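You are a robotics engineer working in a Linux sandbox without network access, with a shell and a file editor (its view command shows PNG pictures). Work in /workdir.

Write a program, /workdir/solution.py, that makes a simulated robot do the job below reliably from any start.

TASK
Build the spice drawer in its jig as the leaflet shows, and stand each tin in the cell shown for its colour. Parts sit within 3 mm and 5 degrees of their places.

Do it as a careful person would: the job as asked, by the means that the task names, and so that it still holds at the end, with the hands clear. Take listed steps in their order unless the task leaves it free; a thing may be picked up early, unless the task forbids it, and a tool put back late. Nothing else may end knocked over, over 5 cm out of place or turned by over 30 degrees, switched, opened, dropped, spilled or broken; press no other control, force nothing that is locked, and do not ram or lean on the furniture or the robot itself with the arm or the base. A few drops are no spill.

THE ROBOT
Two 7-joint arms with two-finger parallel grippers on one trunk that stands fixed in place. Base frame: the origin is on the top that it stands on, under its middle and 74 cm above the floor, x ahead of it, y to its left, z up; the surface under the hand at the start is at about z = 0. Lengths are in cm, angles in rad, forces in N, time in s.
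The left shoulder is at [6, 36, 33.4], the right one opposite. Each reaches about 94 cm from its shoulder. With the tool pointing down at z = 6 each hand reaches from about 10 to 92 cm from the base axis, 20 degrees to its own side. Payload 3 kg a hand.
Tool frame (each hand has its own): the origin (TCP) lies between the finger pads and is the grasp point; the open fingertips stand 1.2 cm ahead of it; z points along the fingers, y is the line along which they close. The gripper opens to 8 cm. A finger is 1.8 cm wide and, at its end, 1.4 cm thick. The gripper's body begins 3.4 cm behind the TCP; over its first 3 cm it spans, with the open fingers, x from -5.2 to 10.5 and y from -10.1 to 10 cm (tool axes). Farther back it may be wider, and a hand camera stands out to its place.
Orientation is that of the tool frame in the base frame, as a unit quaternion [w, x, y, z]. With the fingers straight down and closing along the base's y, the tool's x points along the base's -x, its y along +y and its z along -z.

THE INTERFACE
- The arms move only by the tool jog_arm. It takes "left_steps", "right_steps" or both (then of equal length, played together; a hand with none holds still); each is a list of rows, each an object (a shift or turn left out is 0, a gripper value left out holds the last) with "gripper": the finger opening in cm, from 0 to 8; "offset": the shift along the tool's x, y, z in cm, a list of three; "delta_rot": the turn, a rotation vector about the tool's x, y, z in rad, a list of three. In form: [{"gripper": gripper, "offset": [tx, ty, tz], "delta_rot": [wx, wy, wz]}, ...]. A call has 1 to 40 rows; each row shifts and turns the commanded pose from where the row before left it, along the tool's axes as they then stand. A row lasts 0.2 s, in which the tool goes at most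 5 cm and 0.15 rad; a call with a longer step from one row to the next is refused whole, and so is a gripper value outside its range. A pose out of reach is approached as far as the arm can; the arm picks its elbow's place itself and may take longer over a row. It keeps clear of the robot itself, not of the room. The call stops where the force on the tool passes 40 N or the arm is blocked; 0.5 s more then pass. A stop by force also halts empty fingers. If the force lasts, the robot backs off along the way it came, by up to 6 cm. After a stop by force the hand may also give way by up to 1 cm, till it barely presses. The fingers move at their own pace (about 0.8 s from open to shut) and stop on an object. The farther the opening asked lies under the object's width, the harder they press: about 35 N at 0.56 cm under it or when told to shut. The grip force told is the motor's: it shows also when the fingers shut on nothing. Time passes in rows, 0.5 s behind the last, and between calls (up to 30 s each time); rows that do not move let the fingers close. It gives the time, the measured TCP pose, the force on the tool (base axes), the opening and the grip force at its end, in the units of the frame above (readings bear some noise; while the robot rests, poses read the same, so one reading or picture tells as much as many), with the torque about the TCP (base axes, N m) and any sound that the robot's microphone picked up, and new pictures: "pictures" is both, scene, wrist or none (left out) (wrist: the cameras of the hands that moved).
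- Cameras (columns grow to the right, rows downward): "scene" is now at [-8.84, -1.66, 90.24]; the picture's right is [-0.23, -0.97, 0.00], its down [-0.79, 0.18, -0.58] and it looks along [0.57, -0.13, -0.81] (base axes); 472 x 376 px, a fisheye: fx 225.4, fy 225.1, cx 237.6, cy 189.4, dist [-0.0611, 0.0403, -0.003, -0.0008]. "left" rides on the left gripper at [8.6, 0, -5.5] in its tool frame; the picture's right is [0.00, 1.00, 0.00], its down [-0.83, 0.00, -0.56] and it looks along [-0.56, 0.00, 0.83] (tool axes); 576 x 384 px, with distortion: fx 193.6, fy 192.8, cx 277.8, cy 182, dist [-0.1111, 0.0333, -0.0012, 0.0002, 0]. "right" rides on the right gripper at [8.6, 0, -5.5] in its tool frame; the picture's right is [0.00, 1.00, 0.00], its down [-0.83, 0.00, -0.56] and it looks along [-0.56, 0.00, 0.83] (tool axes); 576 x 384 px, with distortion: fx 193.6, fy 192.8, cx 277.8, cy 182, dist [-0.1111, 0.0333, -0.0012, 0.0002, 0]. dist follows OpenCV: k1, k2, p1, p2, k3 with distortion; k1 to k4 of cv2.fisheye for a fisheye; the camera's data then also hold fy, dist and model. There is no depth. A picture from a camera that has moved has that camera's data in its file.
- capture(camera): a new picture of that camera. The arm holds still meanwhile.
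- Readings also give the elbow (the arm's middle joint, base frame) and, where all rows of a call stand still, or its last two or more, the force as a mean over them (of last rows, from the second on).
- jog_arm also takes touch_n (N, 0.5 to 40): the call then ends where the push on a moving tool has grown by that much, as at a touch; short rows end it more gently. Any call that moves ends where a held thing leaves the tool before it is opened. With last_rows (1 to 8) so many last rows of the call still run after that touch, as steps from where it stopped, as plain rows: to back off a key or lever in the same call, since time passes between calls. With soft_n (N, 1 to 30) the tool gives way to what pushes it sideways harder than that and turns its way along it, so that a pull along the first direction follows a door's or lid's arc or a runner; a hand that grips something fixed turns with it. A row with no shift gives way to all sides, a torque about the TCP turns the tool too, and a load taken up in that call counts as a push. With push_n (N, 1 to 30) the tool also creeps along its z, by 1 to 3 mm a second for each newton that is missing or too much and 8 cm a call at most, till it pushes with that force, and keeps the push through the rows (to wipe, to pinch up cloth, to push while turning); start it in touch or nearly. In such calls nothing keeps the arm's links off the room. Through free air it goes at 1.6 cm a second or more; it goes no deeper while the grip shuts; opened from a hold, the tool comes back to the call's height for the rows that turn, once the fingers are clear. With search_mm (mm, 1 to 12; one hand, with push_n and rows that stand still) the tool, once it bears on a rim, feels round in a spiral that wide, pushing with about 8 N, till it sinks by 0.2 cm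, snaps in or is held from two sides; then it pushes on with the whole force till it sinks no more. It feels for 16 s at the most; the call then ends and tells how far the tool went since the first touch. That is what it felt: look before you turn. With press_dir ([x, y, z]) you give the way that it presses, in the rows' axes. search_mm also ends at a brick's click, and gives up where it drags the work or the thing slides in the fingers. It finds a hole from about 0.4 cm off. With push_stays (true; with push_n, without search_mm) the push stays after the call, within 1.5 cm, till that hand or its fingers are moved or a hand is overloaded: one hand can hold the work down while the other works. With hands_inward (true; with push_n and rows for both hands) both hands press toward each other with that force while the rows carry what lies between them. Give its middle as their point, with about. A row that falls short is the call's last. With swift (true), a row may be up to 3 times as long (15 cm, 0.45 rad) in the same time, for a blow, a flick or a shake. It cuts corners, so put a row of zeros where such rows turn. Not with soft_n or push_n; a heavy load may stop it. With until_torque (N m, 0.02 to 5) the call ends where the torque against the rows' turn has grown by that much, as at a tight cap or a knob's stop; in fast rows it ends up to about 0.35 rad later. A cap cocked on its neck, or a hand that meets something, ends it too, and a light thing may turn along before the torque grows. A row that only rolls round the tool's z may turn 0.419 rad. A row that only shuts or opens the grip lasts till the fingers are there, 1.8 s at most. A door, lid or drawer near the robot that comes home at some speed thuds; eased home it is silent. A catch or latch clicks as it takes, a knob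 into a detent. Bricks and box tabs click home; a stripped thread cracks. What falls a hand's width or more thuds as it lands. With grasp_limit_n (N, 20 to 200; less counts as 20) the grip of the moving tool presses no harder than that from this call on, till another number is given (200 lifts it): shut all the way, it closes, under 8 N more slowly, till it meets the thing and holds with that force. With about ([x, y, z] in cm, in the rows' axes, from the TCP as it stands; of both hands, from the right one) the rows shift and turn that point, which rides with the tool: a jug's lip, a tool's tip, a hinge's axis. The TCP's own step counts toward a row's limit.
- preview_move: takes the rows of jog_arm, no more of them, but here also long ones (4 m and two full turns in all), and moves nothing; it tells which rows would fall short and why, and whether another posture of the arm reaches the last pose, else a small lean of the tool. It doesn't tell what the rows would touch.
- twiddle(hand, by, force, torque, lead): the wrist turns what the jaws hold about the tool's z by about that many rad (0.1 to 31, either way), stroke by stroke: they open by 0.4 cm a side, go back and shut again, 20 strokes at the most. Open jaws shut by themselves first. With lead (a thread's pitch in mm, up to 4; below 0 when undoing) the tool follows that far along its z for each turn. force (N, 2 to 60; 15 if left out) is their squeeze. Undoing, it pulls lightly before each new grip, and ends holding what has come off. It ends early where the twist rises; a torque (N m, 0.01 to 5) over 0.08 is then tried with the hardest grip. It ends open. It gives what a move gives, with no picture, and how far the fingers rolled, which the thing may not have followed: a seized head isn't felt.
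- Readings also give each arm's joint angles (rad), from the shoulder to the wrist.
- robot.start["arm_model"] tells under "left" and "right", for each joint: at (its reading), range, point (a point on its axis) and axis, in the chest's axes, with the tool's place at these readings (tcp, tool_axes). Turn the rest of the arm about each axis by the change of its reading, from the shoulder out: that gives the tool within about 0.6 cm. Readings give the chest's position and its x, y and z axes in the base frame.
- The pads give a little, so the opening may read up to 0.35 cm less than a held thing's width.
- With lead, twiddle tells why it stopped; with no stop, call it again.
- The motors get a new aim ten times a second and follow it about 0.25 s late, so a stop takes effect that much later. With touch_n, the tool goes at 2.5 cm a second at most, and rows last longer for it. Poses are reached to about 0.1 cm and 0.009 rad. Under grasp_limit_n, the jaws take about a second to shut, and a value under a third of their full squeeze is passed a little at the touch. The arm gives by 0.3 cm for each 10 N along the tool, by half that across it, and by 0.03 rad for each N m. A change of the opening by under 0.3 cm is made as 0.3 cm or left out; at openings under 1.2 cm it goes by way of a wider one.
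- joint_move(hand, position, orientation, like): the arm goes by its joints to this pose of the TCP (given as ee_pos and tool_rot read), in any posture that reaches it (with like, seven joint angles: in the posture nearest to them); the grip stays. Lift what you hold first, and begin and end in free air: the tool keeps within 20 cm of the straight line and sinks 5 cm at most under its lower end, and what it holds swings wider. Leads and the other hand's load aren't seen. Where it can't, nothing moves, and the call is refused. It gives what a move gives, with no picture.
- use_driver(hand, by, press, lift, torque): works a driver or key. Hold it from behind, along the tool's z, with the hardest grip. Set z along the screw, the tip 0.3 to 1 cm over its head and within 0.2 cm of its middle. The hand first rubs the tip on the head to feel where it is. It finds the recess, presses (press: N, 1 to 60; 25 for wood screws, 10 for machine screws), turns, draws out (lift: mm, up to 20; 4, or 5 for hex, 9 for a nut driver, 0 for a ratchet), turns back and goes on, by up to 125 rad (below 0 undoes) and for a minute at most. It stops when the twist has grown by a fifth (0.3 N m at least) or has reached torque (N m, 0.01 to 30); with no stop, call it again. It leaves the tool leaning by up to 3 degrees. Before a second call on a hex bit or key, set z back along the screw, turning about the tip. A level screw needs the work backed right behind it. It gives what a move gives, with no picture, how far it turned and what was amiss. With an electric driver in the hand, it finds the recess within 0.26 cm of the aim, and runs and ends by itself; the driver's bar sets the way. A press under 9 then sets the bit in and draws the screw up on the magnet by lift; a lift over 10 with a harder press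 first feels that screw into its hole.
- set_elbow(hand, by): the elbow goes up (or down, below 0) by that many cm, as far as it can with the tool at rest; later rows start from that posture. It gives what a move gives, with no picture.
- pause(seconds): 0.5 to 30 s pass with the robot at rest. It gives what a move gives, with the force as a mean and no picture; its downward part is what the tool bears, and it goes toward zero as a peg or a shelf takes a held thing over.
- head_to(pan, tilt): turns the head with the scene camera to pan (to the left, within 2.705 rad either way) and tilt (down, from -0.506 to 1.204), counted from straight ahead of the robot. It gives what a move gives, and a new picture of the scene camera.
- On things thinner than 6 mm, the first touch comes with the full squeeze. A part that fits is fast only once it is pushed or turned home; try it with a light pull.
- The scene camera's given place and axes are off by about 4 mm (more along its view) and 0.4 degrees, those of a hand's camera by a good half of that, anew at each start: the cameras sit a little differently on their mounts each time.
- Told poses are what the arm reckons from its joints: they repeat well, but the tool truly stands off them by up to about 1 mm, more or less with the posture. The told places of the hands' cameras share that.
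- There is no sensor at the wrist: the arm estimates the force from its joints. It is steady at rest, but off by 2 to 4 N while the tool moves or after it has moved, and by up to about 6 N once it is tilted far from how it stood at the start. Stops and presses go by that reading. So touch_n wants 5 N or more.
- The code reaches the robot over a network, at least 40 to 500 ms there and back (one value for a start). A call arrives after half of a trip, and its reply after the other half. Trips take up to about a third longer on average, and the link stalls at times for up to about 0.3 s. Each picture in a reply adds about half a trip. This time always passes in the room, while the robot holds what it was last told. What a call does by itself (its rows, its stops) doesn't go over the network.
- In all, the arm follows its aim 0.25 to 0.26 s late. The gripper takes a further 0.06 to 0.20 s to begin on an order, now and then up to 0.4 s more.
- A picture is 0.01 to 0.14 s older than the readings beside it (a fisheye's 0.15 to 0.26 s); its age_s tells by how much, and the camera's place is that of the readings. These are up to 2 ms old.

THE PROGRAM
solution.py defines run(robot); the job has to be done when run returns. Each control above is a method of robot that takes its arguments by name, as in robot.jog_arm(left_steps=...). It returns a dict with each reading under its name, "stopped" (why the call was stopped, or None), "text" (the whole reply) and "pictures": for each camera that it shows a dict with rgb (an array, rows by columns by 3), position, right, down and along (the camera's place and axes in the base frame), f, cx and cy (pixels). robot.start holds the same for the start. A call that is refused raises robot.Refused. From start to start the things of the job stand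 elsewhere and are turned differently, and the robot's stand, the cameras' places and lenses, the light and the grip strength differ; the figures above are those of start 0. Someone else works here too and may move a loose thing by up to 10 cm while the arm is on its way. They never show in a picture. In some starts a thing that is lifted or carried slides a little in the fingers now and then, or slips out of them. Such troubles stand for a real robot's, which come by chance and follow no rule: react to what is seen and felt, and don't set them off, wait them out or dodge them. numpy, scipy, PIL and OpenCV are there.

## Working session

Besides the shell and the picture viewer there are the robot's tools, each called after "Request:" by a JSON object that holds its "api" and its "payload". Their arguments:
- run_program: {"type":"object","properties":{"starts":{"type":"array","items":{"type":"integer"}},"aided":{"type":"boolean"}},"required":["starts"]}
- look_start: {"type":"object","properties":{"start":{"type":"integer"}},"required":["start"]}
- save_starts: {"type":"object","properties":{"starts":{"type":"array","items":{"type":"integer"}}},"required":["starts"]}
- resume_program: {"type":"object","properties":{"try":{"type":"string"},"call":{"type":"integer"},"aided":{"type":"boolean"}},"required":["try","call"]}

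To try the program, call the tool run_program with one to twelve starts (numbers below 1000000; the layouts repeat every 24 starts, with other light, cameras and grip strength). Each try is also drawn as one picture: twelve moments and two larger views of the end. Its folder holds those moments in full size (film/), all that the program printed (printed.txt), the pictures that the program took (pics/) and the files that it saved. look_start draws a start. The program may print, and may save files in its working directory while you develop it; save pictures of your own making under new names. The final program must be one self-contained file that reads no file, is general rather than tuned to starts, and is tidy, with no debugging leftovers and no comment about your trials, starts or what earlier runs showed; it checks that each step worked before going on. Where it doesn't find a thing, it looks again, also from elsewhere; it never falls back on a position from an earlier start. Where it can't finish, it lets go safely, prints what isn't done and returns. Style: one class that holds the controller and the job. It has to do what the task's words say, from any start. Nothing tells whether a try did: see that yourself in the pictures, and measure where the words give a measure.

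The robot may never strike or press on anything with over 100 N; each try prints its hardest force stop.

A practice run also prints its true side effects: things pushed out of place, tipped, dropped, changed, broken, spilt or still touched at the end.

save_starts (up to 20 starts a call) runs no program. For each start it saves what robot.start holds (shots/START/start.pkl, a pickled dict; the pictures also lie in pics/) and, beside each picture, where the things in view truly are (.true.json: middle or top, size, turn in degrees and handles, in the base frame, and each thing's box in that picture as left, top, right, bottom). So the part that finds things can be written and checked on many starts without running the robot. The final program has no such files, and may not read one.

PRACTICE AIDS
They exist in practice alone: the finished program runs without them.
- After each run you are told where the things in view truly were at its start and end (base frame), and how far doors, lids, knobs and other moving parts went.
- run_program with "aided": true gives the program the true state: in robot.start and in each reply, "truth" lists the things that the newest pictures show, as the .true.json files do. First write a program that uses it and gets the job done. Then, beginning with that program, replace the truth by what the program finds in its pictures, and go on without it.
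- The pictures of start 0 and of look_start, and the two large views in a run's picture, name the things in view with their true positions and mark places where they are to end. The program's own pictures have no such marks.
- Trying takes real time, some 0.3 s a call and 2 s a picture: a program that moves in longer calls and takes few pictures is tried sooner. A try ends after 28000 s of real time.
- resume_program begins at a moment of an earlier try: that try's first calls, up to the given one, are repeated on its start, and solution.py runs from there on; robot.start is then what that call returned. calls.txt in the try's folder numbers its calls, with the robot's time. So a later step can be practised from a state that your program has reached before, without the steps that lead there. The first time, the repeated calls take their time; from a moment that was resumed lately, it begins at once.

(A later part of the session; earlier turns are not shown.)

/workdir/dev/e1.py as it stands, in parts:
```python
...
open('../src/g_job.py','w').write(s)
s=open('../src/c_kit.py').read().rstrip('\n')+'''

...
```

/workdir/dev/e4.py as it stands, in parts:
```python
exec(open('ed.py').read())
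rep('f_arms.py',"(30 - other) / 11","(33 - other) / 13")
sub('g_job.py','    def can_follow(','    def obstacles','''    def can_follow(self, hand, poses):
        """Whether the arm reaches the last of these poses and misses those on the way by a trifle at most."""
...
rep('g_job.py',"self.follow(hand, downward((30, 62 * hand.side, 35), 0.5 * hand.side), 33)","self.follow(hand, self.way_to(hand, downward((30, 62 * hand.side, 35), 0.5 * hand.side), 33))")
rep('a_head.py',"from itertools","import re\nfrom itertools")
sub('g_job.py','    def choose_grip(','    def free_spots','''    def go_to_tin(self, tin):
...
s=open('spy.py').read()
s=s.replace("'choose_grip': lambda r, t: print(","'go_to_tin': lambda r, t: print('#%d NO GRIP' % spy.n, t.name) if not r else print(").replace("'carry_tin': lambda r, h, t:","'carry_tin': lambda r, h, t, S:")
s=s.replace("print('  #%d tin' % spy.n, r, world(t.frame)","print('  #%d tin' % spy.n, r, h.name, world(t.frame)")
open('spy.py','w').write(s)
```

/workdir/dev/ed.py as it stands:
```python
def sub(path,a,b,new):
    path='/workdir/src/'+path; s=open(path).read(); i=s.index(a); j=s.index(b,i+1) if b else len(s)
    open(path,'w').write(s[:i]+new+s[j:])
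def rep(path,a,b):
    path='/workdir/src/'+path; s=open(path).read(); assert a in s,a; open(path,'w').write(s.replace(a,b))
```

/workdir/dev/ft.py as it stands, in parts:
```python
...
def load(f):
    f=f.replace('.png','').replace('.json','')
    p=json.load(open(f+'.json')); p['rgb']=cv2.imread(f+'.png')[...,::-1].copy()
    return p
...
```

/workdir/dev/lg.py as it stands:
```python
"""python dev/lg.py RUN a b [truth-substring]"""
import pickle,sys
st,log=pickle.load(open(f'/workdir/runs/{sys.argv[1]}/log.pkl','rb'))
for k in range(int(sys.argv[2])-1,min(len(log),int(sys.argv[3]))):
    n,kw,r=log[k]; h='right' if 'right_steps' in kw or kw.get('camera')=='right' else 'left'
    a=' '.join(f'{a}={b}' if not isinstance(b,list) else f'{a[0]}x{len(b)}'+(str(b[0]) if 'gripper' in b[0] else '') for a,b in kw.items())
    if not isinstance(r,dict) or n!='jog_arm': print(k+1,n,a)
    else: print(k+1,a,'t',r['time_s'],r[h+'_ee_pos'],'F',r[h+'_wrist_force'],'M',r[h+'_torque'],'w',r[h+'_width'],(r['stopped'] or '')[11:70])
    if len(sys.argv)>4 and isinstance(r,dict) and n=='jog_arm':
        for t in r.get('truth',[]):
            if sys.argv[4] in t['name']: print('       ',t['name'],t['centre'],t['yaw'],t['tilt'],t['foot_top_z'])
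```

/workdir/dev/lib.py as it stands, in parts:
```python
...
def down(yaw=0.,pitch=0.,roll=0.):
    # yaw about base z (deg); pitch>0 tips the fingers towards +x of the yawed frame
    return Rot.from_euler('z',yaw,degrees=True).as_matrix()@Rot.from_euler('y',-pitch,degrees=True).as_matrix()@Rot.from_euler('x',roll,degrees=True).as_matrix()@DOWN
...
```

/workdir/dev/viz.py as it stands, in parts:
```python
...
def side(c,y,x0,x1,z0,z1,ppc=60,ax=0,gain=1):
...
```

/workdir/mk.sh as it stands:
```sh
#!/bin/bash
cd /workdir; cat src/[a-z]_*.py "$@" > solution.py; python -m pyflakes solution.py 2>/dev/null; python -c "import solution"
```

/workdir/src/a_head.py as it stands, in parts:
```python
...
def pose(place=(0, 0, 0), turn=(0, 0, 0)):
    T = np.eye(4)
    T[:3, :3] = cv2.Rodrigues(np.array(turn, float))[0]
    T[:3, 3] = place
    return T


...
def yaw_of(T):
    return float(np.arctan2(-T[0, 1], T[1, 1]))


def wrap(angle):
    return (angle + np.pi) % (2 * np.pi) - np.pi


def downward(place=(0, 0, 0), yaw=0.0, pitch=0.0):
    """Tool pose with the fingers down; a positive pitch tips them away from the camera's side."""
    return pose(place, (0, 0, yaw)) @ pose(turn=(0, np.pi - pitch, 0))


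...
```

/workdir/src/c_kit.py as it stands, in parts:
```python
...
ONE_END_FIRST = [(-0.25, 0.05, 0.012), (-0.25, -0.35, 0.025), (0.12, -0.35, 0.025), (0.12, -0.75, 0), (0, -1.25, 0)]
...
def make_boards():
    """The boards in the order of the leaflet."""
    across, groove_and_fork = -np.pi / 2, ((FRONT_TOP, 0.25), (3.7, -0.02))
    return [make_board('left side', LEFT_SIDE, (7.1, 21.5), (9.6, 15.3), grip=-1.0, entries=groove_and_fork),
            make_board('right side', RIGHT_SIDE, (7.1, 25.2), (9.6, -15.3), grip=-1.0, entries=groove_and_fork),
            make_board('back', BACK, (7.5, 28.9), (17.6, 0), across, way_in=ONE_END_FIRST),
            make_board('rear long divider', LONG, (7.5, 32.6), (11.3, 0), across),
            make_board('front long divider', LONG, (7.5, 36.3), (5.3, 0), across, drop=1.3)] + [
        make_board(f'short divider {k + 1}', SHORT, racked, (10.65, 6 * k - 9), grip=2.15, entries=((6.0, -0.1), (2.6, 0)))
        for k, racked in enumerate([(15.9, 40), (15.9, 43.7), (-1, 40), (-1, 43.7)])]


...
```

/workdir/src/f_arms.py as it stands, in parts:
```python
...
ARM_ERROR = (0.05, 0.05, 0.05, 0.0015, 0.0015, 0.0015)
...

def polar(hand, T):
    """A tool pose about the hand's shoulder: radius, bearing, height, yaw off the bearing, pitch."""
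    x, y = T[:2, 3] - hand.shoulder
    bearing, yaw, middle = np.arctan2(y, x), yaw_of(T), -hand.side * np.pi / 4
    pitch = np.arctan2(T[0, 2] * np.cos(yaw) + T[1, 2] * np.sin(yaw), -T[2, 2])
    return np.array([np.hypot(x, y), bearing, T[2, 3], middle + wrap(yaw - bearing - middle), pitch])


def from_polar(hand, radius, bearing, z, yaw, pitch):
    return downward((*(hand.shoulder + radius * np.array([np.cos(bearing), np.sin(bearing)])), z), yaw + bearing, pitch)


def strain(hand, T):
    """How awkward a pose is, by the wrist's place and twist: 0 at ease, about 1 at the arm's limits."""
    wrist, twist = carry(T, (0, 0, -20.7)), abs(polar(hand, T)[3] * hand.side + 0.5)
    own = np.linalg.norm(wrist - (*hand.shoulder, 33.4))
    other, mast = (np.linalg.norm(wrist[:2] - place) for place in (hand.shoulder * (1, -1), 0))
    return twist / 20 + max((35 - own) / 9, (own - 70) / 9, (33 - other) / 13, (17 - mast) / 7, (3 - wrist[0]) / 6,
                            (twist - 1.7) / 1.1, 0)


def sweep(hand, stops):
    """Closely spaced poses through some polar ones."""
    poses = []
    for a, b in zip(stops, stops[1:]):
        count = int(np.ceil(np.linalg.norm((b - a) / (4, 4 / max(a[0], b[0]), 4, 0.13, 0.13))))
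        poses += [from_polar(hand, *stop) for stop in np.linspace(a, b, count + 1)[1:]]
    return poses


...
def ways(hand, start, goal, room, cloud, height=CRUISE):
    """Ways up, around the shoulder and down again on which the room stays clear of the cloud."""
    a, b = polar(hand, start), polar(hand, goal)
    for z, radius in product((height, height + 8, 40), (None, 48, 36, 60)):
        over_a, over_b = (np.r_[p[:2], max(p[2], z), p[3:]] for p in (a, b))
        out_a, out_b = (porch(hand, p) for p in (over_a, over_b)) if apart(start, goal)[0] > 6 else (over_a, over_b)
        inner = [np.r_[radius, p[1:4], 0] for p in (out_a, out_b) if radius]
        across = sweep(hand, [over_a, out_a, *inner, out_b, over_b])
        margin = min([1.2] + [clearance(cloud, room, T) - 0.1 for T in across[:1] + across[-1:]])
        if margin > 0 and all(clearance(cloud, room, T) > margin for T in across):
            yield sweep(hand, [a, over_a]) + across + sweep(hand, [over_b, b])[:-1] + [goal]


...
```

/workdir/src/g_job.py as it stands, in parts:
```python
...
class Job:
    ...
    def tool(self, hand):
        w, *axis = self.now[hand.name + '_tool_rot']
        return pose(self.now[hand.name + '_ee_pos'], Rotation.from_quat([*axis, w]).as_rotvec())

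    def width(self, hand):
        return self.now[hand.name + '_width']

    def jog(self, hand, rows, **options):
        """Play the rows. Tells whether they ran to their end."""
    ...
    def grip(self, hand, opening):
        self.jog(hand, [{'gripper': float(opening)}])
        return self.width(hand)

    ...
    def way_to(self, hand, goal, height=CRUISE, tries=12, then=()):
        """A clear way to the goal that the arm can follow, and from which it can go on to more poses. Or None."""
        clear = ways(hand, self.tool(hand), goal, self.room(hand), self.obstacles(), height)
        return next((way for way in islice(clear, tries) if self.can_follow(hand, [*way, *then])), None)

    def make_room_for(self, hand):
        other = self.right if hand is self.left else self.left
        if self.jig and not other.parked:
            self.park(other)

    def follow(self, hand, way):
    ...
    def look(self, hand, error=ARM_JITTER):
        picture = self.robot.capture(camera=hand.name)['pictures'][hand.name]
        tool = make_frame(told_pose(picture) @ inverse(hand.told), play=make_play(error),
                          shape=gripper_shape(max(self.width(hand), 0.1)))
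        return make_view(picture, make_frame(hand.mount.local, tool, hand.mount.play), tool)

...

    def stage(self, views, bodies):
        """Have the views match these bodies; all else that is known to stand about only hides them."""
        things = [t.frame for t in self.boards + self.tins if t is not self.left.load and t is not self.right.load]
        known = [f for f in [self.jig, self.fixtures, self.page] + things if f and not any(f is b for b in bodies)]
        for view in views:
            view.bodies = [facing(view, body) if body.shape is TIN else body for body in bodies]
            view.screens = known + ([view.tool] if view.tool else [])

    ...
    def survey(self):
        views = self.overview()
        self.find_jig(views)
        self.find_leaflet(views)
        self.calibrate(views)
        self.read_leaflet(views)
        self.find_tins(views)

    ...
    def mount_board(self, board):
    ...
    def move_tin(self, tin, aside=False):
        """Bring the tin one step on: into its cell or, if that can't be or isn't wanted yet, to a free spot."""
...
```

```bash
cd /workdir/dev && python - <<'E'
from ed import *
rep('a_head.py','''def downward(place=(0, 0, 0), yaw=0.0, pitch=0.0):
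    """Tool pose with the fingers down; a positive pitch tips them away from the camera's side."""
    return pose(place, (0, 0, yaw)) @ pose(turn=(0, np.pi - pitch, 0))''','''def downward(place=(0, 0, 0), yaw=0.0, pitch=0.0, roll=0.0):
    """Tool pose with the fingers down. A positive pitch tips them away from the camera's side, a roll to the left."""
    return pose(place, (0, 0, yaw)) @ pose(turn=(roll, 0, 0)) @ pose(turn=(0, np.pi - pitch, 0))''')
sub('f_arms.py','def polar(','def strain(','''def polar(hand, T):
    """A tool pose about the hand's shoulder: radius, bearing, height, yaw off the bearing, pitch, roll."""
    x, y = T[:2, 3] - hand.shoulder
    bearing, middle = np.arctan2(y, x), -hand.side * np.pi / 4
    return np.array([np.hypot(x, y), bearing, T[2, 3], middle + wrap(yaw_of(T) - bearing - middle),
                     np.arctan2(-T[2, 0], -T[2, 2]), np.arcsin(T[2, 1].clip(-1, 1))])


def from_polar(hand, radius, bearing, z, yaw=0.0, pitch=0.0, roll=0.0):
    x, y = hand.shoulder + radius * np.array([np.cos(bearing), np.sin(bearing)])
    return downward((x, y, z), yaw + bearing, pitch, roll)


''')
rep('f_arms.py','4, 0.13, 0.13))))','4, 0.13, 0.13, 0.13))))')
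rep('f_arms.py','np.r_[radius, p[1:4], 0]','np.r_[radius, p[1:4], 0, 0]')
rep('g_job.py','''    def stage(self, views, bodies):''','''    def look_around(self, point):
        """Views down on a place from four sides, by the hand that gets there more easily."""
        def goals(hand):
            radius, bearing = polar(hand, pose(point))[:2]
            radius = radius.clip(27, 60)
            return [from_polar(hand, radius + out, bearing + across / radius, 21, -across / 40, -0.45)
                    for out, across in ((-2, -8), (-2, 8), (11, 7), (11, -7))]

        hand = min(self.left, self.right, key=lambda h: sum(strain(h, T) for T in goals(h)) + 0.3 * h.parked
                   + abs(polar(h, pose(point))[0] - 45) / 20)
        self.make_room_for(hand)
        self.grip(hand, 0)
        views = []
        for goal in goals(hand):
            way = self.way_to(hand, goal, 21, 4)
            if way:
                self.follow(hand, way)
                views.append(self.look(hand, ARM_ERROR))
        return views

    def stage(self, views, bodies):''')
rep('c_kit.py',"(11.3, 0), across),","(11.3, 0), across, way_in=ONE_END_FIRST),")
rep('c_kit.py',"(5.3, 0), across, drop=1.3)]","(5.3, 0), across, way_in=ONE_END_FIRST, drop=1.3)]")
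E
cat > t0.py <<'E'
exec(open('/workdir/dev/ft.py').read())
h=Record(shoulder=np.array([6,36.]),side=1)
for a in [(40,.3,10,.5,.4,.3),(50,-.6,10,-2,-1.2,-.7)]: print(polar(h,from_polar(h,*a)), from_polar(h,*a)[:3,2])
E
python t0.py
cat > drops.py <<'E'
class Dropper:
    """dev only: lets go of the load after so many rows"""
    def __init__(s, job):
        s.job = job; s.count = None; s.jog = job.jog; job.jog = s
    def __call__(s, hand, rows, **o):
        if s.count is not None and hand.load and 'offset' in rows[0]:
            if s.count < len(rows):
                i = s.count; s.count = None; w = s.job.width(hand)
                rows = [dict(r) for r in rows[:i + 2]]; rows[i]['gripper'] = min(w + 1.2, 8)
                s.jog(hand, rows); print('#%d DROP' % s.job.robot.n, hand.load.name, s.job.tool(hand)[:3, 3])
                s.job.robot.pause(seconds=1); s.jog(hand, [{'gripper': 0.0}])
                raise RuntimeError('not dropped')
            s.count -= len(rows)
        return s.jog(hand, rows, **o)
E
cat > collect.py <<'E'
def script(job):
    import copy
    spy = job.robot; sites = []; D = Dropper(job)
    rng = np.random.default_rng(int(abs(job.now['left_ee_pos'][0] * 1000 + job.now['right_ee_pos'][1] * 37) + job.now['pictures']['scene']['rgb'].sum()) % 99991)
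    def site(thing):
        V = job.look_around(thing.lost[:3, 3])
        for v in V: v.bodies = []; v.rgb = v.rgb.astype(np.uint8)
        print('SITE', thing.name, thing.lost[:3, 3], len(V), [(t['name'], t['centre'], t['yaw'], t['tilt'], t['foot_top_z']) for t in spy.truth if t['tilt'] not in (0, 180)])
        sites.append(copy.deepcopy(dict(name=thing.name, views=V, truth=spy.truth, jig=job.jig, fixtures=job.fixtures, page=job.page, boards=job.boards, tins=job.tins, n=spy.n, hands=(job.left, job.right), discs=job.discs)))
        pickle.dump(sites, open('sites.pkl', 'wb'))
    job.survey()
    k = rng.choice([0, 1, 2, 2, 3, 3, 4, 4, 5, 5, 6])
    for board in job.boards[:k]: job.mount_board(board)
    def drop_board(board):
        D.count = int(rng.integers(5, {0: 8, 1: 11, 2: 20}.get(k, 21)))
        try: job.mount_board(board)
        except RuntimeError as e:
            print('#%d TROUBLE' % spy.n, e)
            if not board.frame: site(board)
        D.count = None
    drop_board(job.boards[k])
    if not job.left.load:
        k = 8; drop_board(job.boards[8])
    if job.left.load: return
    for tin in [job.tins[i] for i in rng.permutation(10)[:3]]:
        D.count = int(rng.integers(1, 15))
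        try: job.move_tin(tin)
        except RuntimeError as e:
            print('#%d TROUBLE' % spy.n, e)
            if job.left.load or job.right.load: raise
            if not tin.frame: site(tin)
E
cd .. && ./mk.sh dev/spy.py dev/drops.py dev/collect.py; python dev/lg.py 024_start2 55 360 | grep -A4 "capture" | grep -B1 -A3 "lx5 t\|lx4 t\|lx6 t" | grep -v touch | cut -c1-70 | head -70
```

```text
[40.   0.3 10.   0.5  0.4  0.3] [ 0.076  0.469 -0.88 ]
[50.  -0.6 10.  -2.  -1.2 -0.7] [ 0.678  0.68  -0.277]
59 lx1 t 122.9 [36.15, 28.36, 7.43] F [1.3, 0.1, -0.6] M [0.12, 0.38, 
61 lx1{'gripper': 0.0} t 125.5 [36.16, 28.43, 5.14] F [1.5, -1.1, -0.5
62 capture camera=left
63 lx5 t 127.2 [36.13, 28.44, 12.02] F [0.7, -1.1, -0.8] M [0.24, 0.18
64 preview_move lx5
65 lx5 t 128.9 [38.83, 22.19, 13.95] F [2.3, 1.4, -0.8] M [-0.03, 0.35
66 capture camera=left
67 lx5 t 131.8 [38.81, 22.4, 13.17] F [1.9, 0.5, -1.2] M [0.05, 0.17, 
68 capture camera=left
70 capture camera=left
--
72 capture camera=left
73 lx6 t 144.3 [38.54, 22.36, 8.7] F [2.6, -0.8, -0.8] M [0.29, 0.47, 
74 capture camera=left
75 lx5 t 147.4 [38.65, 22.4, 8.55] F [0.4, -2.7, 0.0] M [0.36, 0.24, 0
76 capture camera=left
78 capture camera=left
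--
90 lx1 t 168.7 [43.47, 32.25, 7.51] F [2.4, -0.6, -0.7] M [0.1, 0.21, 
92 lx1{'gripper': 0.0} t 171.3 [43.61, 32.27, 5.32] F [2.0, -0.1, 0.4]
--
--
100 lx1 t 178.5 [37.23, 32.19, 7.59] F [1.3, -0.4, -0.8] M [0.14, 0.19
102 lx1{'gripper': 0.0} t 181.2 [37.14, 32.27, 5.2] F [1.2, -0.9, 0.3]
103 capture camera=left
104 lx5 t 183.1 [37.12, 32.27, 12.04] F [1.3, 1.2, -0.8] M [-0.14, 0.1
105 preview_move lx17
106 lx17 t 187.2 [38.95, -8.3, 13.93] F [0.3, -1.5, -1.2] M [0.21, 0.1
107 capture camera=left
108 lx5 t 190.3 [38.92, -8.07, 13.19] F [1.0, 1.2, -1.0] M [-0.03, 0.1
109 capture camera=left
110 lx5 t 193.6 [38.97, -8.24, 13.1] F [0.5, -0.8, -1.8] M [0.16, 0.18
111 capture camera=left
112 lx6 t 197.4 [38.85, -8.14, 13.25] F [0.7, 0.4, -2.5] M [0.03, 0.07
113 capture camera=left
115 capture camera=left
--
117 capture camera=left
118 lx6 t 210.6 [38.58, -8.09, 8.69] F [0.6, -1.3, -0.8] M [0.0, -0.07
119 capture camera=left
120 lx6 t 213.9 [38.53, -8.09, 8.85] F [2.8, 0.6, -1.3] M [0.2, 0.08, 
121 capture camera=left
123 capture camera=left
--
135 lx1 t 239.0 [37.55, 35.83, 7.61] F [2.1, 0.8, -0.2] M [-0.11, 0.14
137 lx1{'gripper': 0.0} t 241.7 [37.5, 35.9, 5.2] F [1.0, 0.2, 1.1] M 
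138 capture camera=left
139 lx5 t 243.5 [37.46, 35.92, 12.01] F [1.8, -0.7, -2.5] M [0.11, 0.2
140 preview_move lx13
141 lx24 t 249.0 [47.5, 14.12, 11.83] F [1.4, 0.6, -1.3] M [-0.14, 0.3
142 capture camera=left
--
144 capture camera=left
145 lx5 t 253.6 [47.57, 6.97, 10.88] F [2.0, -0.8, -2.2] M [0.09, 0.29
146 capture camera=left
148 capture camera=left
--
160 lx1 t 280.4 [37.57, 39.62, 5.94] F [1.5, -1.5, 0.1] M [0.34, 0.3, 
162 lx1{'gripper': 0.0} t 283.0 [37.47, 39.58, 3.51] F [1.6, 0.2, -0.5
163 capture camera=left
164 lx6 t 284.9 [37.46, 39.57, 12.0] F [1.9, -0.4, -0.9] M [0.05, 0.29
165 preview_move lx14
166 lx25 t 290.6 [41.34, 13.94, 9.97] F [0.7, 1.0, -1.3] M [-0.03, 0.1
167 capture camera=left
--
169 capture camera=left
170 lx5 t 295.5 [41.28, 7.07, 9.22] F [1.3, 0.3, -0.9] M [0.04, 0.26, 
171 capture camera=left
173 capture camera=left
--
```

```bash
cd /workdir && sed -i 's/rng.integers(5, {0: 8, 1: 11, 2: 20}.get(k, 21))/rng.integers(4, {0: 10, 1: 21, 2: 28, 3: 29, 4: 29}.get(k, 21))/; s/rng.integers(1, 15)/rng.integers(1, 20)/' dev/collect.py && ./mk.sh dev/spy.py dev/drops.py dev/collect.py
```

```text
(no output)
```

Request:
{"api": "run_program", "payload": {"starts": [24,25,26,27,28,30,31,33,34,36,38,44], "aided": true}}

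```text
start 24: the program ran to its end; ended at 349 s after 224 calls; force stops 0; side effects: none; picture: runs/025_start24/film.png
truly, at the start (base frame, cm): drawer side middle [37.1, 38.5, 3.2], turned 0.0 degrees; drawer side middle [37.1, 42.2, 3.2], turned 0.0 degrees; drawer back middle [37.5, 45.9, 3.2], turned 0.0 degrees; long divider middle [37.5, 49.6, 2.4], turned 0.0 degrees; long divider middle [37.5, 53.3, 2.4], turned 0.0 degrees; short divider middle [29.0, 57.0, 2.4], turned 0.0 degrees; short divider middle [29.0, 60.7, 2.4], turned 0.0 degrees; short divider middle [45.9, 57.0, 2.4], turned 0.0 degrees; short divider middle [45.9, 60.7, 2.4], turned 0.0 degrees; paprika tin middle [32.3, -7.1, 3.5], turned -70.0 degrees; sage tin middle [9.0, -9.4, 3.5], turned 18.0 degrees; turmeric tin middle [13.5, 5.2, 3.5], turned 130.0 degrees; pepper tin middle [22.1, -30.0, 3.5], turned -4.0 degrees; mace tin middle [36.5, -25.0, 3.5], turned 91.0 degrees; juniper tin middle [37.3, -18.2, 3.5], turned 11.0 degrees; salt tin middle [16.0, 21.6, 3.5], turned 71.0 degrees
truly, at the end (base frame, cm): drawer side middle [39.5, 32.3, 3.4], turned 0.0 degrees; drawer side middle [44.4, 20.6, 3.4], turned 0.0 degrees; drawer back middle [37.5, 45.9, 3.2], turned 0.0 degrees; long divider middle [37.5, 49.6, 2.4], turned 0.0 degrees; long divider middle [37.5, 53.3, 2.4], turned 0.0 degrees; short divider middle [29.0, 56.8, 2.4], turned 0.0 degrees; short divider middle [33.6, 58.3, 2.1], turned 0.0 degrees; short divider middle [45.9, 56.9, 2.4], turned 0.0 degrees; short divider middle [45.9, 60.7, 2.4], turned 0.0 degrees; paprika tin middle [31.8, -7.3, 3.5], turned -67.0 degrees; sage tin middle [9.0, -9.4, 3.5], turned 18.0 degrees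; turmeric tin middle [19.8, -1.5, 2.3], turned 166.0 degrees; pepper tin middle [22.1, -30.0, 3.5], turned -4.0 degrees; mace tin middle [29.5, -21.8, 2.3], turned -128.0 degrees; juniper tin middle [37.6, -3.9, 2.3], turned -144.0 degrees; salt tin middle [16.0, 21.6, 3.5], turned 71.0 degrees
END 1 0 cpu 52

start 25: the program ran to its end; ended at 579 s after 342 calls; force stops 0; side effects: none; picture: runs/025_start25/film.png
truly, at the start (base frame, cm): drawer side middle [37.1, 28.5, 3.2], turned 0.0 degrees; drawer side middle [37.1, 32.2, 3.2], turned 0.0 degrees; drawer back middle [37.5, 35.9, 3.2], turned 0.0 degrees; long divider middle [37.5, 39.6, 2.4], turned 0.0 degrees; long divider middle [37.5, 43.3, 2.4], turned 0.0 degrees; short divider middle [29.0, 47.0, 2.4], turned 0.0 degrees; short divider middle [29.0, 50.7, 2.4], turned 0.0 degrees; short divider middle [45.9, 47.0, 2.4], turned 0.0 degrees; short divider middle [45.9, 50.7, 2.4], turned 0.0 degrees; paprika tin middle [20.1, -41.9, 3.5], turned 85.0 degrees; sage tin middle [15.9, -25.6, 3.5], turned -27.0 degrees; turmeric tin middle [24.8, -21.4, 3.5], turned -140.0 degrees; pepper tin middle [8.2, -10.8, 3.5], turned -40.0 degrees; mace tin middle [47.9, -21.3, 3.5], turned -63.0 degrees; juniper tin middle [33.1, -36.3, 3.5], turned -25.0 degrees; salt tin middle [40.1, -19.5, 3.5], turned -18.0 degrees
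truly, at the end (base frame, cm): drawer side middle [39.6, 22.3, 3.4], turned 0.0 degrees; drawer side middle [39.5, -8.3, 3.4], turned 0.0 degrees; drawer back middle [47.6, 7.0, 3.4], turned -90.0 degrees; long divider middle [41.2, 7.0, 2.6], turned -90.0 degrees; long divider middle [35.3, 7.1, 2.6], turned -90.0 degrees; short divider middle [29.0, 47.0, 2.4], turned 0.0 degrees; short divider middle [48.3, 39.8, 2.4], turned 0.0 degrees; short divider middle [45.9, 50.7, 2.4], turned 0.0 degrees; paprika tin middle [20.1, -41.9, 3.5], turned 85.0 degrees; sage tin middle [15.9, -25.6, 3.5], turned -27.0 degrees; turmeric tin middle [24.8, -21.4, 3.5], turned -140.0 degrees; pepper tin middle [10.3, -3.9, 2.3], turned 29.0 degrees; mace tin middle [47.9, -21.3, 3.5], turned -63.0 degrees; juniper tin middle [44.3, -0.9, 3.1], turned 1.0 degrees; salt tin middle [40.1, -19.5, 3.5], turned -18.0 degrees; cloves tin middle [42.9, -14.0, 2.3], turned 0.0 degrees
END 5 0 cpu 88

start 26: the program ran to its end; ended at 470 s after 312 calls; force stops 0; side effects: none; picture: runs/025_start26/film.png
truly, at the start (base frame, cm): drawer side middle [37.1, 28.5, 3.2], turned 0.0 degrees; drawer side middle [37.1, 32.2, 3.2], turned 0.0 degrees; drawer back middle [37.5, 35.9, 3.2], turned 0.0 degrees; long divider middle [37.5, 39.6, 2.4], turned 0.0 degrees; long divider middle [37.5, 43.3, 2.4], turned 0.0 degrees; short divider middle [29.0, 47.0, 2.4], turned 0.0 degrees; short divider middle [29.0, 50.7, 2.4], turned 0.0 degrees; short divider middle [45.9, 47.0, 2.4], turned 0.0 degrees; short divider middle [45.9, 50.7, 2.4], turned 0.0 degrees; paprika tin middle [28.0, -36.8, 3.5], turned -134.0 degrees; sage tin middle [59.5, -24.5, 3.5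], turned -97.0 degrees; turmeric tin middle [18.9, -12.3, 3.5], turned -73.0 degrees; pepper tin middle [20.2, -4.7, 3.5], turned -21.0 degrees; mace tin middle [42.9, -44.6, 3.5], turned -119.0 degrees; juniper tin middle [40.0, -19.8, 3.5], turned 16.0 degrees; salt tin middle [20.0, 12.7, 3.5], turned 116.0 degrees
truly, at the end (base frame, cm): drawer side middle [39.6, 22.3, 3.4], turned 0.0 degrees; drawer side middle [39.6, -8.3, 3.4], turned 0.0 degrees; drawer back middle [47.6, 7.0, 3.4], turned -90.0 degrees; long divider middle [41.2, 7.1, 2.6], turned -90.0 degrees; long divider middle [38.2, 37.1, 2.1], turned -12.0 degrees; short divider middle [29.0, 47.0, 2.4], turned 0.0 degrees; short divider middle [37.8, 40.9, 2.1], turned 0.0 degrees; short divider middle [45.9, 47.0, 2.4], turned 0.0 degrees; short divider middle [45.9, 50.7, 2.4], turned 0.0 degrees; paprika tin middle [28.0, -36.8, 3.5], turned -134.0 degrees; sage tin middle [44.8, 13.6, 6.5], turned -58.0 degrees; turmeric tin middle [18.9, -12.3, 3.5], turned -73.0 degrees; pepper tin middle [20.2, -4.7, 3.5], turned -21.0 degrees; mace tin middle [42.9, -44.6, 3.5], turned -119.0 degrees; juniper tin middle [44.6, 7.9, 6.1], turned 44.0 degrees; salt tin middle [20.0, 12.7, 3.5], turned 116.0 degrees
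END 4 0 cpu 70

start 27: the program ran to its end; ended at 284 s after 191 calls; force stops 0; side effects: none; picture: runs/025_start27/film.png
truly, at the start (base frame, cm): drawer side middle [37.1, 38.5, 3.2], turned 0.0 degrees; drawer side middle [37.1, 42.2, 3.2], turned 0.0 degrees; drawer back middle [37.5, 45.9, 3.2], turned 0.0 degrees; long divider middle [37.5, 49.6, 2.4], turned 0.0 degrees; long divider middle [37.5, 53.3, 2.4], turned 0.0 degrees; short divider middle [29.0, 57.0, 2.4], turned 0.0 degrees; short divider middle [29.0, 60.7, 2.4], turned 0.0 degrees; short divider middle [45.9, 57.0, 2.4], turned 0.0 degrees; short divider middle [45.9, 60.7, 2.4], turned 0.0 degrees; paprika tin middle [45.0, -23.8, 3.5], turned -83.0 degrees; sage tin middle [34.3, -33.7, 3.5], turned -7.0 degrees; turmeric tin middle [15.3, -22.8, 3.5], turned 59.0 degrees; pepper tin middle [10.6, 13.7, 3.5], turned -29.0 degrees; mace tin middle [46.1, -12.4, 3.5], turned -100.0 degrees; juniper tin middle [61.2, -13.9, 3.5], turned 146.0 degrees; salt tin middle [26.4, -5.6, 3.5], turned -109.0 degrees
truly, at the end (base frame, cm): drawer side middle [41.8, 30.7, 2.7], turned -6.0 degrees; drawer side middle [37.1, 42.2, 3.2], turned 0.0 degrees; drawer back middle [37.5, 45.9, 3.2], turned 0.0 degrees; long divider middle [37.5, 49.6, 2.4], turned 0.0 degrees; long divider middle [37.5, 53.3, 2.4], turned 0.0 degrees; short divider middle [29.0, 57.0, 2.4], turned 0.0 degrees; short divider middle [29.1, 60.7, 2.4], turned 0.0 degrees; short divider middle [45.9, 57.0, 2.4], turned 0.0 degrees; short divider middle [45.9, 60.7, 2.4], turned 0.0 degrees; paprika tin middle [45.0, -23.8, 3.5], turned -83.0 degrees; sage tin middle [38.7, -29.5,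 3.5], turned 11.0 degrees; turmeric tin middle [15.3, -22.8, 3.5], turned 59.0 degrees; pepper tin middle [23.6, 11.4, 2.4], turned -56.0 degrees; mace tin middle [45.6, -7.6, 2.3], turned 180.0 degrees; juniper tin middle [61.2, -13.9, 3.5], turned 146.0 degrees; salt tin middle [26.4, -5.6, 3.5], turned -109.0 degrees
END 0 0 cpu 42

start 28: the program ran to its end; ended at 143 s after 65 calls; force stops 0; side effects: none; picture: runs/025_start28/film.png
truly, at the start (base frame, cm): drawer side middle [37.1, 28.5, 3.2], turned 0.0 degrees; drawer side middle [37.1, 32.2, 3.2], turned 0.0 degrees; drawer back middle [37.5, 35.9, 3.2], turned 0.0 degrees; long divider middle [37.5, 39.6, 2.4], turned 0.0 degrees; long divider middle [37.5, 43.3, 2.4], turned 0.0 degrees; short divider middle [29.0, 47.0, 2.4], turned 0.0 degrees; short divider middle [29.0, 50.7, 2.4], turned 0.0 degrees; short divider middle [45.9, 47.0, 2.4], turned 0.0 degrees; short divider middle [45.9, 50.7, 2.4], turned 0.0 degrees; paprika tin middle [43.0, -38.4, 3.5], turned 115.0 degrees; sage tin middle [7.8, -14.3, 3.5], turned 70.0 degrees; turmeric tin middle [19.9, 13.0, 3.5], turned -162.0 degrees; pepper tin middle [43.1, -27.4, 3.5], turned -135.0 degrees; mace tin middle [31.5, -27.2, 3.5], turned 11.0 degrees; juniper tin middle [23.1, -28.5, 3.5], turned 91.0 degrees; salt tin middle [52.0, -32.1, 3.5], turned 9.0 degrees
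truly, at the end (base frame, cm): drawer side middle [39.5, 26.1, 2.6], turned 0.0 degrees; drawer side middle [37.1, 32.2, 3.2], turned 0.0 degrees; drawer back middle [37.5, 35.9, 3.2], turned 0.0 degrees; long divider middle [37.5, 39.6, 2.4], turned 0.0 degrees; long divider middle [37.5, 43.3, 2.4], turned 0.0 degrees; short divider middle [29.0, 47.0, 2.4], turned 0.0 degrees; short divider middle [29.0, 50.7, 2.4], turned 0.0 degrees; short divider middle [45.9, 47.0, 2.4], turned 0.0 degrees; short divider middle [45.9, 50.7, 2.4], turned 0.0 degrees; paprika tin middle [43.0, -38.4, 3.5], turned 115.0 degrees; sage tin middle [7.8, -14.3, 3.5], turned 70.0 degrees; turmeric tin middle [19.9, 13.0, 3.5], turned -162.0 degrees; pepper tin middle [43.1, -27.4, 3.5], turned -135.0 degrees; mace tin middle [31.5, -27.2, 3.5], turned 11.0 degrees; juniper tin middle [23.1, -28.5, 3.5], turned 91.0 degrees; salt tin middle [52.0, -32.1, 3.5], turned 9.0 degrees
END 0 0 cpu 39 RuntimeError('the left side has slipped out of the fingers')

start 30: the program ran to its end; ended at 286 s after 198 calls; force stops 0; side effects: none; picture: runs/025_start30/film.png
truly, at the start (base frame, cm): drawer side middle [37.1, 18.5, 3.2], turned 0.0 degrees; drawer side middle [37.1, 22.2, 3.2], turned 0.0 degrees; drawer back middle [37.5, 25.9, 3.2], turned 0.0 degrees; long divider middle [37.5, 29.6, 2.4], turned 0.0 degrees; long divider middle [37.5, 33.3, 2.4], turned 0.0 degrees; short divider middle [29.0, 37.0, 2.4], turned 0.0 degrees; short divider middle [29.0, 40.7, 2.4], turned 0.0 degrees; short divider middle [45.9, 37.0, 2.4], turned 0.0 degrees; short divider middle [45.9, 40.7, 2.4], turned 0.0 degrees; paprika tin middle [37.5, -55.6, 3.5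], turned 14.0 degrees; sage tin middle [48.4, -52.8, 3.5], turned 61.0 degrees; turmeric tin middle [9.8, -10.8, 3.5], turned 91.0 degrees; pepper tin middle [41.3, -32.2, 3.5], turned -156.0 degrees; juniper tin middle [20.7, -30.0, 3.5], turned -160.0 degrees; salt tin middle [29.1, -25.1, 3.5], turned -96.0 degrees; cloves tin middle [49.3, -33.8, 3.5], turned -171.0 degrees
truly, at the end (base frame, cm): drawer side middle [39.6, 12.3, 4.3], turned 0.0 degrees; drawer side middle [37.1, 22.2, 3.2], turned 0.0 degrees; drawer back middle [37.5, 25.9, 3.2], turned 0.0 degrees; long divider middle [37.5, 29.6, 2.4], turned 0.0 degrees; long divider middle [37.5, 33.3, 2.4], turned 0.0 degrees; short divider middle [29.0, 36.8, 2.4], turned 0.0 degrees; short divider middle [36.4, 38.3, 2.1], turned 0.0 degrees; short divider middle [45.9, 36.8, 2.4], turned 0.0 degrees; short divider middle [48.6, 40.7, 2.4], turned 0.0 degrees; paprika tin middle [43.3, -57.1, 2.3], turned 54.0 degrees; sage tin middle [48.4, -52.8, 3.5], turned 61.0 degrees; turmeric tin middle [35.7, -6.6, 4.3], turned 129.0 degrees; pepper tin middle [41.3, -32.2, 3.5], turned -156.0 degrees; mace tin middle [22.1, -47.5, 3.5], turned 97.0 degrees; juniper tin middle [44.2, 7.3, 3.1], turned -67.0 degrees; salt tin middle [29.1, -25.1, 3.5], turned -96.0 degrees
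END 0 0 cpu 44

start 31: the program ran to its end; ended at 535 s after 340 calls; force stops 1, the hardest at 40 N; side effects: none; picture: runs/025_start31/film.png
truly, at the start (base frame, cm): drawer side middle [37.1, 48.5, 3.2], turned 0.0 degrees; drawer side middle [37.1, 52.2, 3.2], turned 0.0 degrees; drawer back middle [37.5, 55.9, 3.2], turned 0.0 degrees; long divider middle [37.5, 59.6, 2.4], turned 0.0 degrees; long divider middle [37.5, 63.3, 2.4], turned 0.0 degrees; short divider middle [29.0, 67.0, 2.4], turned 0.0 degrees; short divider middle [29.0, 70.7, 2.4], turned 0.0 degrees; short divider middle [45.9, 67.0, 2.4], turned 0.0 degrees; short divider middle [45.9, 70.7, 2.4], turned 0.0 degrees; paprika tin middle [5.3, 13.3, 3.5], turned 154.0 degrees; sage tin middle [15.9, 20.1, 3.5], turned -121.0 degrees; turmeric tin middle [40.0, 3.4, 3.5], turned -106.0 degrees; pepper tin middle [30.7, -3.5, 3.5], turned -117.0 degrees; mace tin middle [39.3, -9.5, 3.5], turned -112.0 degrees; juniper tin middle [46.9, -22.4, 3.5], turned -55.0 degrees; salt tin middle [25.1, -21.3, 3.5], turned 122.0 degrees
truly, at the end (base frame, cm): drawer side middle [39.6, 42.4, 3.4], turned 0.0 degrees; drawer side middle [39.5, 11.7, 3.4], turned 0.0 degrees; drawer back middle [47.5, 27.1, 3.4], turned -90.0 degrees; long divider middle [41.2, 27.0, 2.6], turned -90.0 degrees; long divider middle [35.2, 27.0, 2.6], turned -90.0 degrees; short divider middle [29.0, 67.0, 2.4], turned 0.0 degrees; short divider middle [38.7, 55.6, 2.4], turned 0.0 degrees; short divider middle [40.6, 18.0, 2.6], turned 0.0 degrees; short divider middle [46.3, 33.0, 6.1], turned 2.0 degrees; paprika tin middle [38.6, 23.4, 3.1], turned 180.0 degrees; sage tin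 middle [15.9, 20.1, 3.5], turned -121.0 degrees; turmeric tin middle [39.8, 2.3, 3.5], turned -106.0 degrees; pepper tin middle [39.7, 7.0, 4.0], turned -62.0 degrees; mace tin middle [39.3, -9.5, 3.5], turned -112.0 degrees; juniper tin middle [46.9, -22.4, 3.5], turned -55.0 degrees; salt tin middle [48.9, 3.2, 2.3], turned 18.0 degrees
END 6 0 cpu 89

start 33: the program ran to its end; ended at 399 s after 236 calls; force stops 1, the hardest at 40 N; side effects: none; picture: runs/025_start33/film.png
truly, at the start (base frame, cm): drawer side middle [37.1, 23.5, 3.2], turned 0.0 degrees; drawer side middle [37.1, 27.2, 3.2], turned 0.0 degrees; drawer back middle [37.5, 30.9, 3.2], turned 0.0 degrees; long divider middle [37.5, 34.6, 2.4], turned 0.0 degrees; long divider middle [37.5, 38.3, 2.4], turned 0.0 degrees; short divider middle [29.0, 42.0, 2.4], turned 0.0 degrees; short divider middle [29.0, 45.7, 2.4], turned 0.0 degrees; short divider middle [45.9, 42.0, 2.4], turned 0.0 degrees; short divider middle [45.9, 45.7, 2.4], turned 0.0 degrees; paprika tin middle [21.8, -43.1, 3.5], turned 75.0 degrees; sage tin middle [38.8, -44.0, 3.5], turned 175.0 degrees; turmeric tin middle [11.9, -2.2, 3.5], turned -164.0 degrees; pepper tin middle [36.3, -22.7, 3.5], turned 73.0 degrees; mace tin middle [51.9, -41.9, 3.5], turned 167.0 degrees; juniper tin middle [56.6, -24.2, 3.5], turned 125.0 degrees; salt tin middle [16.4, -25.1, 3.5], turned 135.0 degrees
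truly, at the end (base frame, cm): drawer side middle [39.6, 17.3, 3.4], turned 0.0 degrees; drawer side middle [39.6, -13.3, 3.4], turned 0.0 degrees; drawer back middle [47.6, 2.0, 3.4], turned -90.0 degrees; long divider middle [37.5, 34.6, 2.4], turned 0.0 degrees; long divider middle [37.5, 38.3, 2.4], turned 0.0 degrees; short divider middle [29.0, 42.0, 2.4], turned 0.0 degrees; short divider middle [31.3, 45.7, 2.4], turned 0.0 degrees; short divider middle [45.9, 42.0, 2.4], turned 0.0 degrees; short divider middle [45.9, 45.7, 2.4], turned 0.0 degrees; paprika tin middle [21.3, -43.0, 3.5], turned 76.0 degrees; sage tin middle [38.8, -44.0, 3.5], turned 175.0 degrees; turmeric tin middle [11.9, -2.2, 3.5], turned -164.0 degrees; pepper tin middle [36.3, -22.7, 3.5], turned 73.0 degrees; mace tin middle [51.9, -41.9, 3.5], turned 167.0 degrees; juniper tin middle [56.6, -24.2, 3.5], turned 125.0 degrees; salt tin middle [33.8, 9.4, 3.1], turned 106.0 degrees
END 2 0 cpu 61

start 34: the program ran to its end; ended at 439 s after 260 calls; force stops 0; side effects: none; picture: runs/025_start34/film.png
truly, at the start (base frame, cm): drawer side middle [37.1, 28.5, 3.2], turned 0.0 degrees; drawer side middle [37.1, 32.2, 3.2], turned 0.0 degrees; drawer back middle [37.5, 35.9, 3.2], turned 0.0 degrees; long divider middle [37.5, 39.6, 2.4], turned 0.0 degrees; long divider middle [37.5, 43.3, 2.4], turned 0.0 degrees; short divider middle [29.0, 47.0, 2.4], turned 0.0 degrees; short divider middle [29.0, 50.7, 2.4], turned 0.0 degrees; short divider middle [45.9, 47.0, 2.4], turned 0.0 degrees; short divider middle [45.9, 50.7, 2.4], turned 0.0 degrees; paprika tin middle [16.7, -5.0, 3.5], turned 65.0 degrees; sage tin middle [32.8, -17.9, 3.5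], turned 70.0 degrees; turmeric tin middle [28.7, -28.0, 3.5], turned 130.0 degrees; pepper tin middle [54.1, -35.3, 3.5], turned 65.0 degrees; mace tin middle [40.3, -25.3, 3.5], turned -84.0 degrees; juniper tin middle [53.7, -25.1, 3.5], turned -30.0 degrees; salt tin middle [18.5, 9.1, 3.5], turned 61.0 degrees
truly, at the end (base frame, cm): drawer side middle [39.5, 22.3, 3.4], turned 0.0 degrees; drawer side middle [39.5, -8.3, 3.4], turned 0.0 degrees; drawer back middle [48.0, 26.5, 5.8], turned -52.0 degrees; long divider middle [37.7, 39.8, 2.4], turned 0.0 degrees; long divider middle [37.5, 43.3, 2.4], turned 0.0 degrees; short divider middle [29.0, 47.0, 2.4], turned 0.0 degrees; short divider middle [36.8, 44.0, 3.6], turned 0.0 degrees; short divider middle [45.9, 47.0, 2.4], turned 0.0 degrees; short divider middle [45.9, 50.7, 2.4], turned 0.0 degrees; paprika tin middle [16.0, -4.9, 3.5], turned 65.0 degrees; sage tin middle [32.7, -17.9, 3.5], turned 72.0 degrees; turmeric tin middle [28.7, -28.0, 3.5], turned 130.0 degrees; pepper tin middle [54.1, -35.3, 3.5], turned 65.0 degrees; mace tin middle [43.2, -4.8, 4.3], turned -67.0 degrees; juniper tin middle [53.7, -25.1, 3.5], turned -30.0 degrees; salt tin middle [18.5, 9.1, 3.5], turned 61.0 degrees
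END 2 0 cpu 62

start 36: the program ran to its end; ended at 384 s after 280 calls; force stops 0; side effects: none; picture: runs/025_start36/film.png
truly, at the start (base frame, cm): drawer side middle [37.1, 28.5, 3.2], turned 0.0 degrees; drawer side middle [37.1, 32.2, 3.2], turned 0.0 degrees; drawer back middle [37.5, 35.9, 3.2], turned 0.0 degrees; long divider middle [37.5, 39.6, 2.4], turned 0.0 degrees; long divider middle [37.5, 43.3, 2.4], turned 0.0 degrees; short divider middle [29.0, 47.0, 2.4], turned 0.0 degrees; short divider middle [29.0, 50.7, 2.4], turned 0.0 degrees; short divider middle [45.9, 47.0, 2.4], turned 0.0 degrees; short divider middle [45.9, 50.7, 2.4], turned 0.0 degrees; paprika tin middle [16.1, -22.3, 3.5], turned -163.0 degrees; sage tin middle [42.1, -40.0, 3.5], turned -134.0 degrees; turmeric tin middle [19.5, 18.4, 3.5], turned 59.0 degrees; pepper tin middle [16.6, -12.7, 3.5], turned 171.0 degrees; mace tin middle [32.7, -34.7, 3.5], turned -100.0 degrees; juniper tin middle [41.5, -19.5, 3.5], turned 114.0 degrees; salt tin middle [50.7, -25.0, 3.5], turned -130.0 degrees
truly, at the end (base frame, cm): drawer side middle [39.6, 22.3, 3.4], turned 0.0 degrees; drawer side middle [39.5, -8.3, 3.4], turned 0.0 degrees; drawer back middle [47.5, 7.0, 3.4], turned -90.0 degrees; long divider middle [39.4, 15.7, 4.8], turned -78.0 degrees; long divider middle [37.5, 43.2, 2.4], turned 0.0 degrees; short divider middle [29.0, 47.0, 2.4], turned 0.0 degrees; short divider middle [39.3, 44.6, 2.1], turned 0.0 degrees; short divider middle [45.9, 47.0, 2.4], turned 0.0 degrees; short divider middle [45.9, 50.7, 2.4], turned 0.0 degrees; paprika tin middle [16.1, -22.3, 3.5], turned -163.0 degrees; sage tin middle [43.2,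 -45.4, 2.3], turned -170.0 degrees; turmeric tin middle [19.5, 18.4, 3.5], turned 59.0 degrees; pepper tin middle [16.6, -12.7, 3.5], turned 171.0 degrees; mace tin middle [32.7, -34.7, 3.5], turned -100.0 degrees; juniper tin middle [41.5, -19.5, 3.5], turned 114.0 degrees; salt tin middle [60.1, -25.9, 3.5], turned -131.0 degrees
solution.py:1047: RankWarning: Polyfit may be poorly conditioned
  yaw, y = np.polyfit(along, dy, 1)
END 3 0 cpu 66

start 38: the program ran to its end; ended at 475 s after 306 calls; force stops 0; side effects: none; picture: runs/025_start38/film.png
truly, at the start (base frame, cm): drawer side middle [37.1, 18.5, 3.2], turned 0.0 degrees; drawer side middle [37.1, 22.2, 3.2], turned 0.0 degrees; drawer back middle [37.5, 25.9, 3.2], turned 0.0 degrees; long divider middle [37.5, 29.6, 2.4], turned 0.0 degrees; long divider middle [37.5, 33.3, 2.4], turned 0.0 degrees; short divider middle [29.0, 37.0, 2.4], turned 0.0 degrees; short divider middle [29.0, 40.7, 2.4], turned 0.0 degrees; short divider middle [45.9, 37.0, 2.4], turned 0.0 degrees; short divider middle [45.9, 40.7, 2.4], turned 0.0 degrees; paprika tin middle [44.3, -50.6, 3.5], turned 136.0 degrees; sage tin middle [57.0, -29.0, 3.5], turned -116.0 degrees; pepper tin middle [35.3, -49.4, 3.5], turned -137.0 degrees; mace tin middle [35.4, -26.6, 3.5], turned -92.0 degrees; juniper tin middle [43.3, -29.1, 3.5], turned -40.0 degrees; salt tin middle [39.0, -38.7, 3.5], turned -51.0 degrees; cloves tin middle [27.6, -32.6, 3.5], turned -155.0 degrees
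truly, at the end (base frame, cm): drawer side middle [39.6, 12.4, 3.4], turned 0.0 degrees; drawer side middle [39.6, -18.2, 3.4], turned 0.0 degrees; drawer back middle [47.6, -2.9, 3.4], turned -90.0 degrees; long divider middle [41.3, -2.9, 2.6], turned -90.0 degrees; long divider middle [39.6, 22.9, 3.6], turned -34.0 degrees; short divider middle [29.0, 37.2, 2.4], turned 0.0 degrees; short divider middle [38.2, 36.5, 3.5], turned 0.0 degrees; short divider middle [45.9, 37.2, 2.4], turned 0.0 degrees; short divider middle [48.6, 40.7, 2.4], turned 0.0 degrees; paprika tin middle [44.3, -50.6, 3.5], turned 136.0 degrees; sage tin middle [57.0, -29.0, 3.5], turned -116.0 degrees; turmeric tin middle [20.7, -41.0, 3.5], turned -89.0 degrees; pepper tin middle [47.4, -27.8, 2.3], turned -173.0 degrees; mace tin middle [35.4, -26.6, 3.5], turned -92.0 degrees; juniper tin middle [43.2, -14.7, 6.0], turned -55.0 degrees; salt tin middle [39.0, -38.7, 3.5], turned -51.0 degrees
END 4 0 cpu 79

start 44: the program ran to its end; ended at 692 s after 422 calls; force stops 1, the hardest at 40 N; side effects: none; picture: runs/025_start44/film.png
truly, at the start (base frame, cm): drawer side middle [37.1, 28.5, 3.2], turned 0.0 degrees; drawer side middle [37.1, 32.2, 3.2], turned 0.0 degrees; drawer back middle [37.5, 35.9, 3.2], turned 0.0 degrees; long divider middle [37.5, 39.6, 2.4], turned 0.0 degrees; long divider middle [37.5, 43.3, 2.4], turned 0.0 degrees; short divider middle [29.0, 47.0, 2.4], turned 0.0 degrees; short divider middle [29.0, 50.7, 2.4], turned 0.0 degrees; short divider middle [45.9, 47.0, 2.4], turned 0.0 degrees; short divider middle [45.9, 50.7, 2.4], turned 0.0 degrees; paprika tin middle [9.6, -17.4, 3.5], turned 109.0 degrees;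 sage tin middle [37.0, -27.9, 3.5], turned -96.0 degrees; turmeric tin middle [27.3, -18.9, 3.5], turned -109.0 degrees; pepper tin middle [35.0, -16.2, 3.5], turned 92.0 degrees; mace tin middle [50.9, -25.0, 3.5], turned 64.0 degrees; juniper tin middle [42.7, -17.3, 3.5], turned 132.0 degrees; salt tin middle [17.6, -23.9, 3.5], turned -104.0 degrees
truly, at the end (base frame, cm): drawer side middle [39.6, 22.3, 3.4], turned 0.0 degrees; drawer side middle [39.7, -8.2, 3.4], turned 0.0 degrees; drawer back middle [47.6, 7.1, 3.4], turned -90.0 degrees; long divider middle [44.2, 22.2, 6.3], turned -76.0 degrees; long divider middle [37.5, 43.3, 2.4], turned 0.0 degrees; short divider middle [29.0, 47.0, 2.4], turned 0.0 degrees; short divider middle [38.4, 39.0, 2.1], turned 5.0 degrees; short divider middle [45.9, 47.0, 2.4], turned 0.0 degrees; short divider middle [45.9, 50.7, 2.4], turned 0.0 degrees; paprika tin middle [9.6, -17.4, 3.5], turned 109.0 degrees; sage tin middle [37.0, -27.9, 3.5], turned -96.0 degrees; turmeric tin middle [27.3, -18.9, 3.5], turned -109.0 degrees; pepper tin middle [44.2, 0.9, 4.3], turned 102.0 degrees; mace tin middle [50.9, -25.0, 3.5], turned 64.0 degrees; juniper tin middle [42.7, -17.3, 3.5], turned 132.0 degrees; salt tin middle [17.6, -23.9, 3.5], turned -104.0 degrees
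solution.py:1047: RankWarning: Polyfit may be poorly conditioned
  yaw, y = np.polyfit(along, dy, 1)
END 3 0 cpu 74
```

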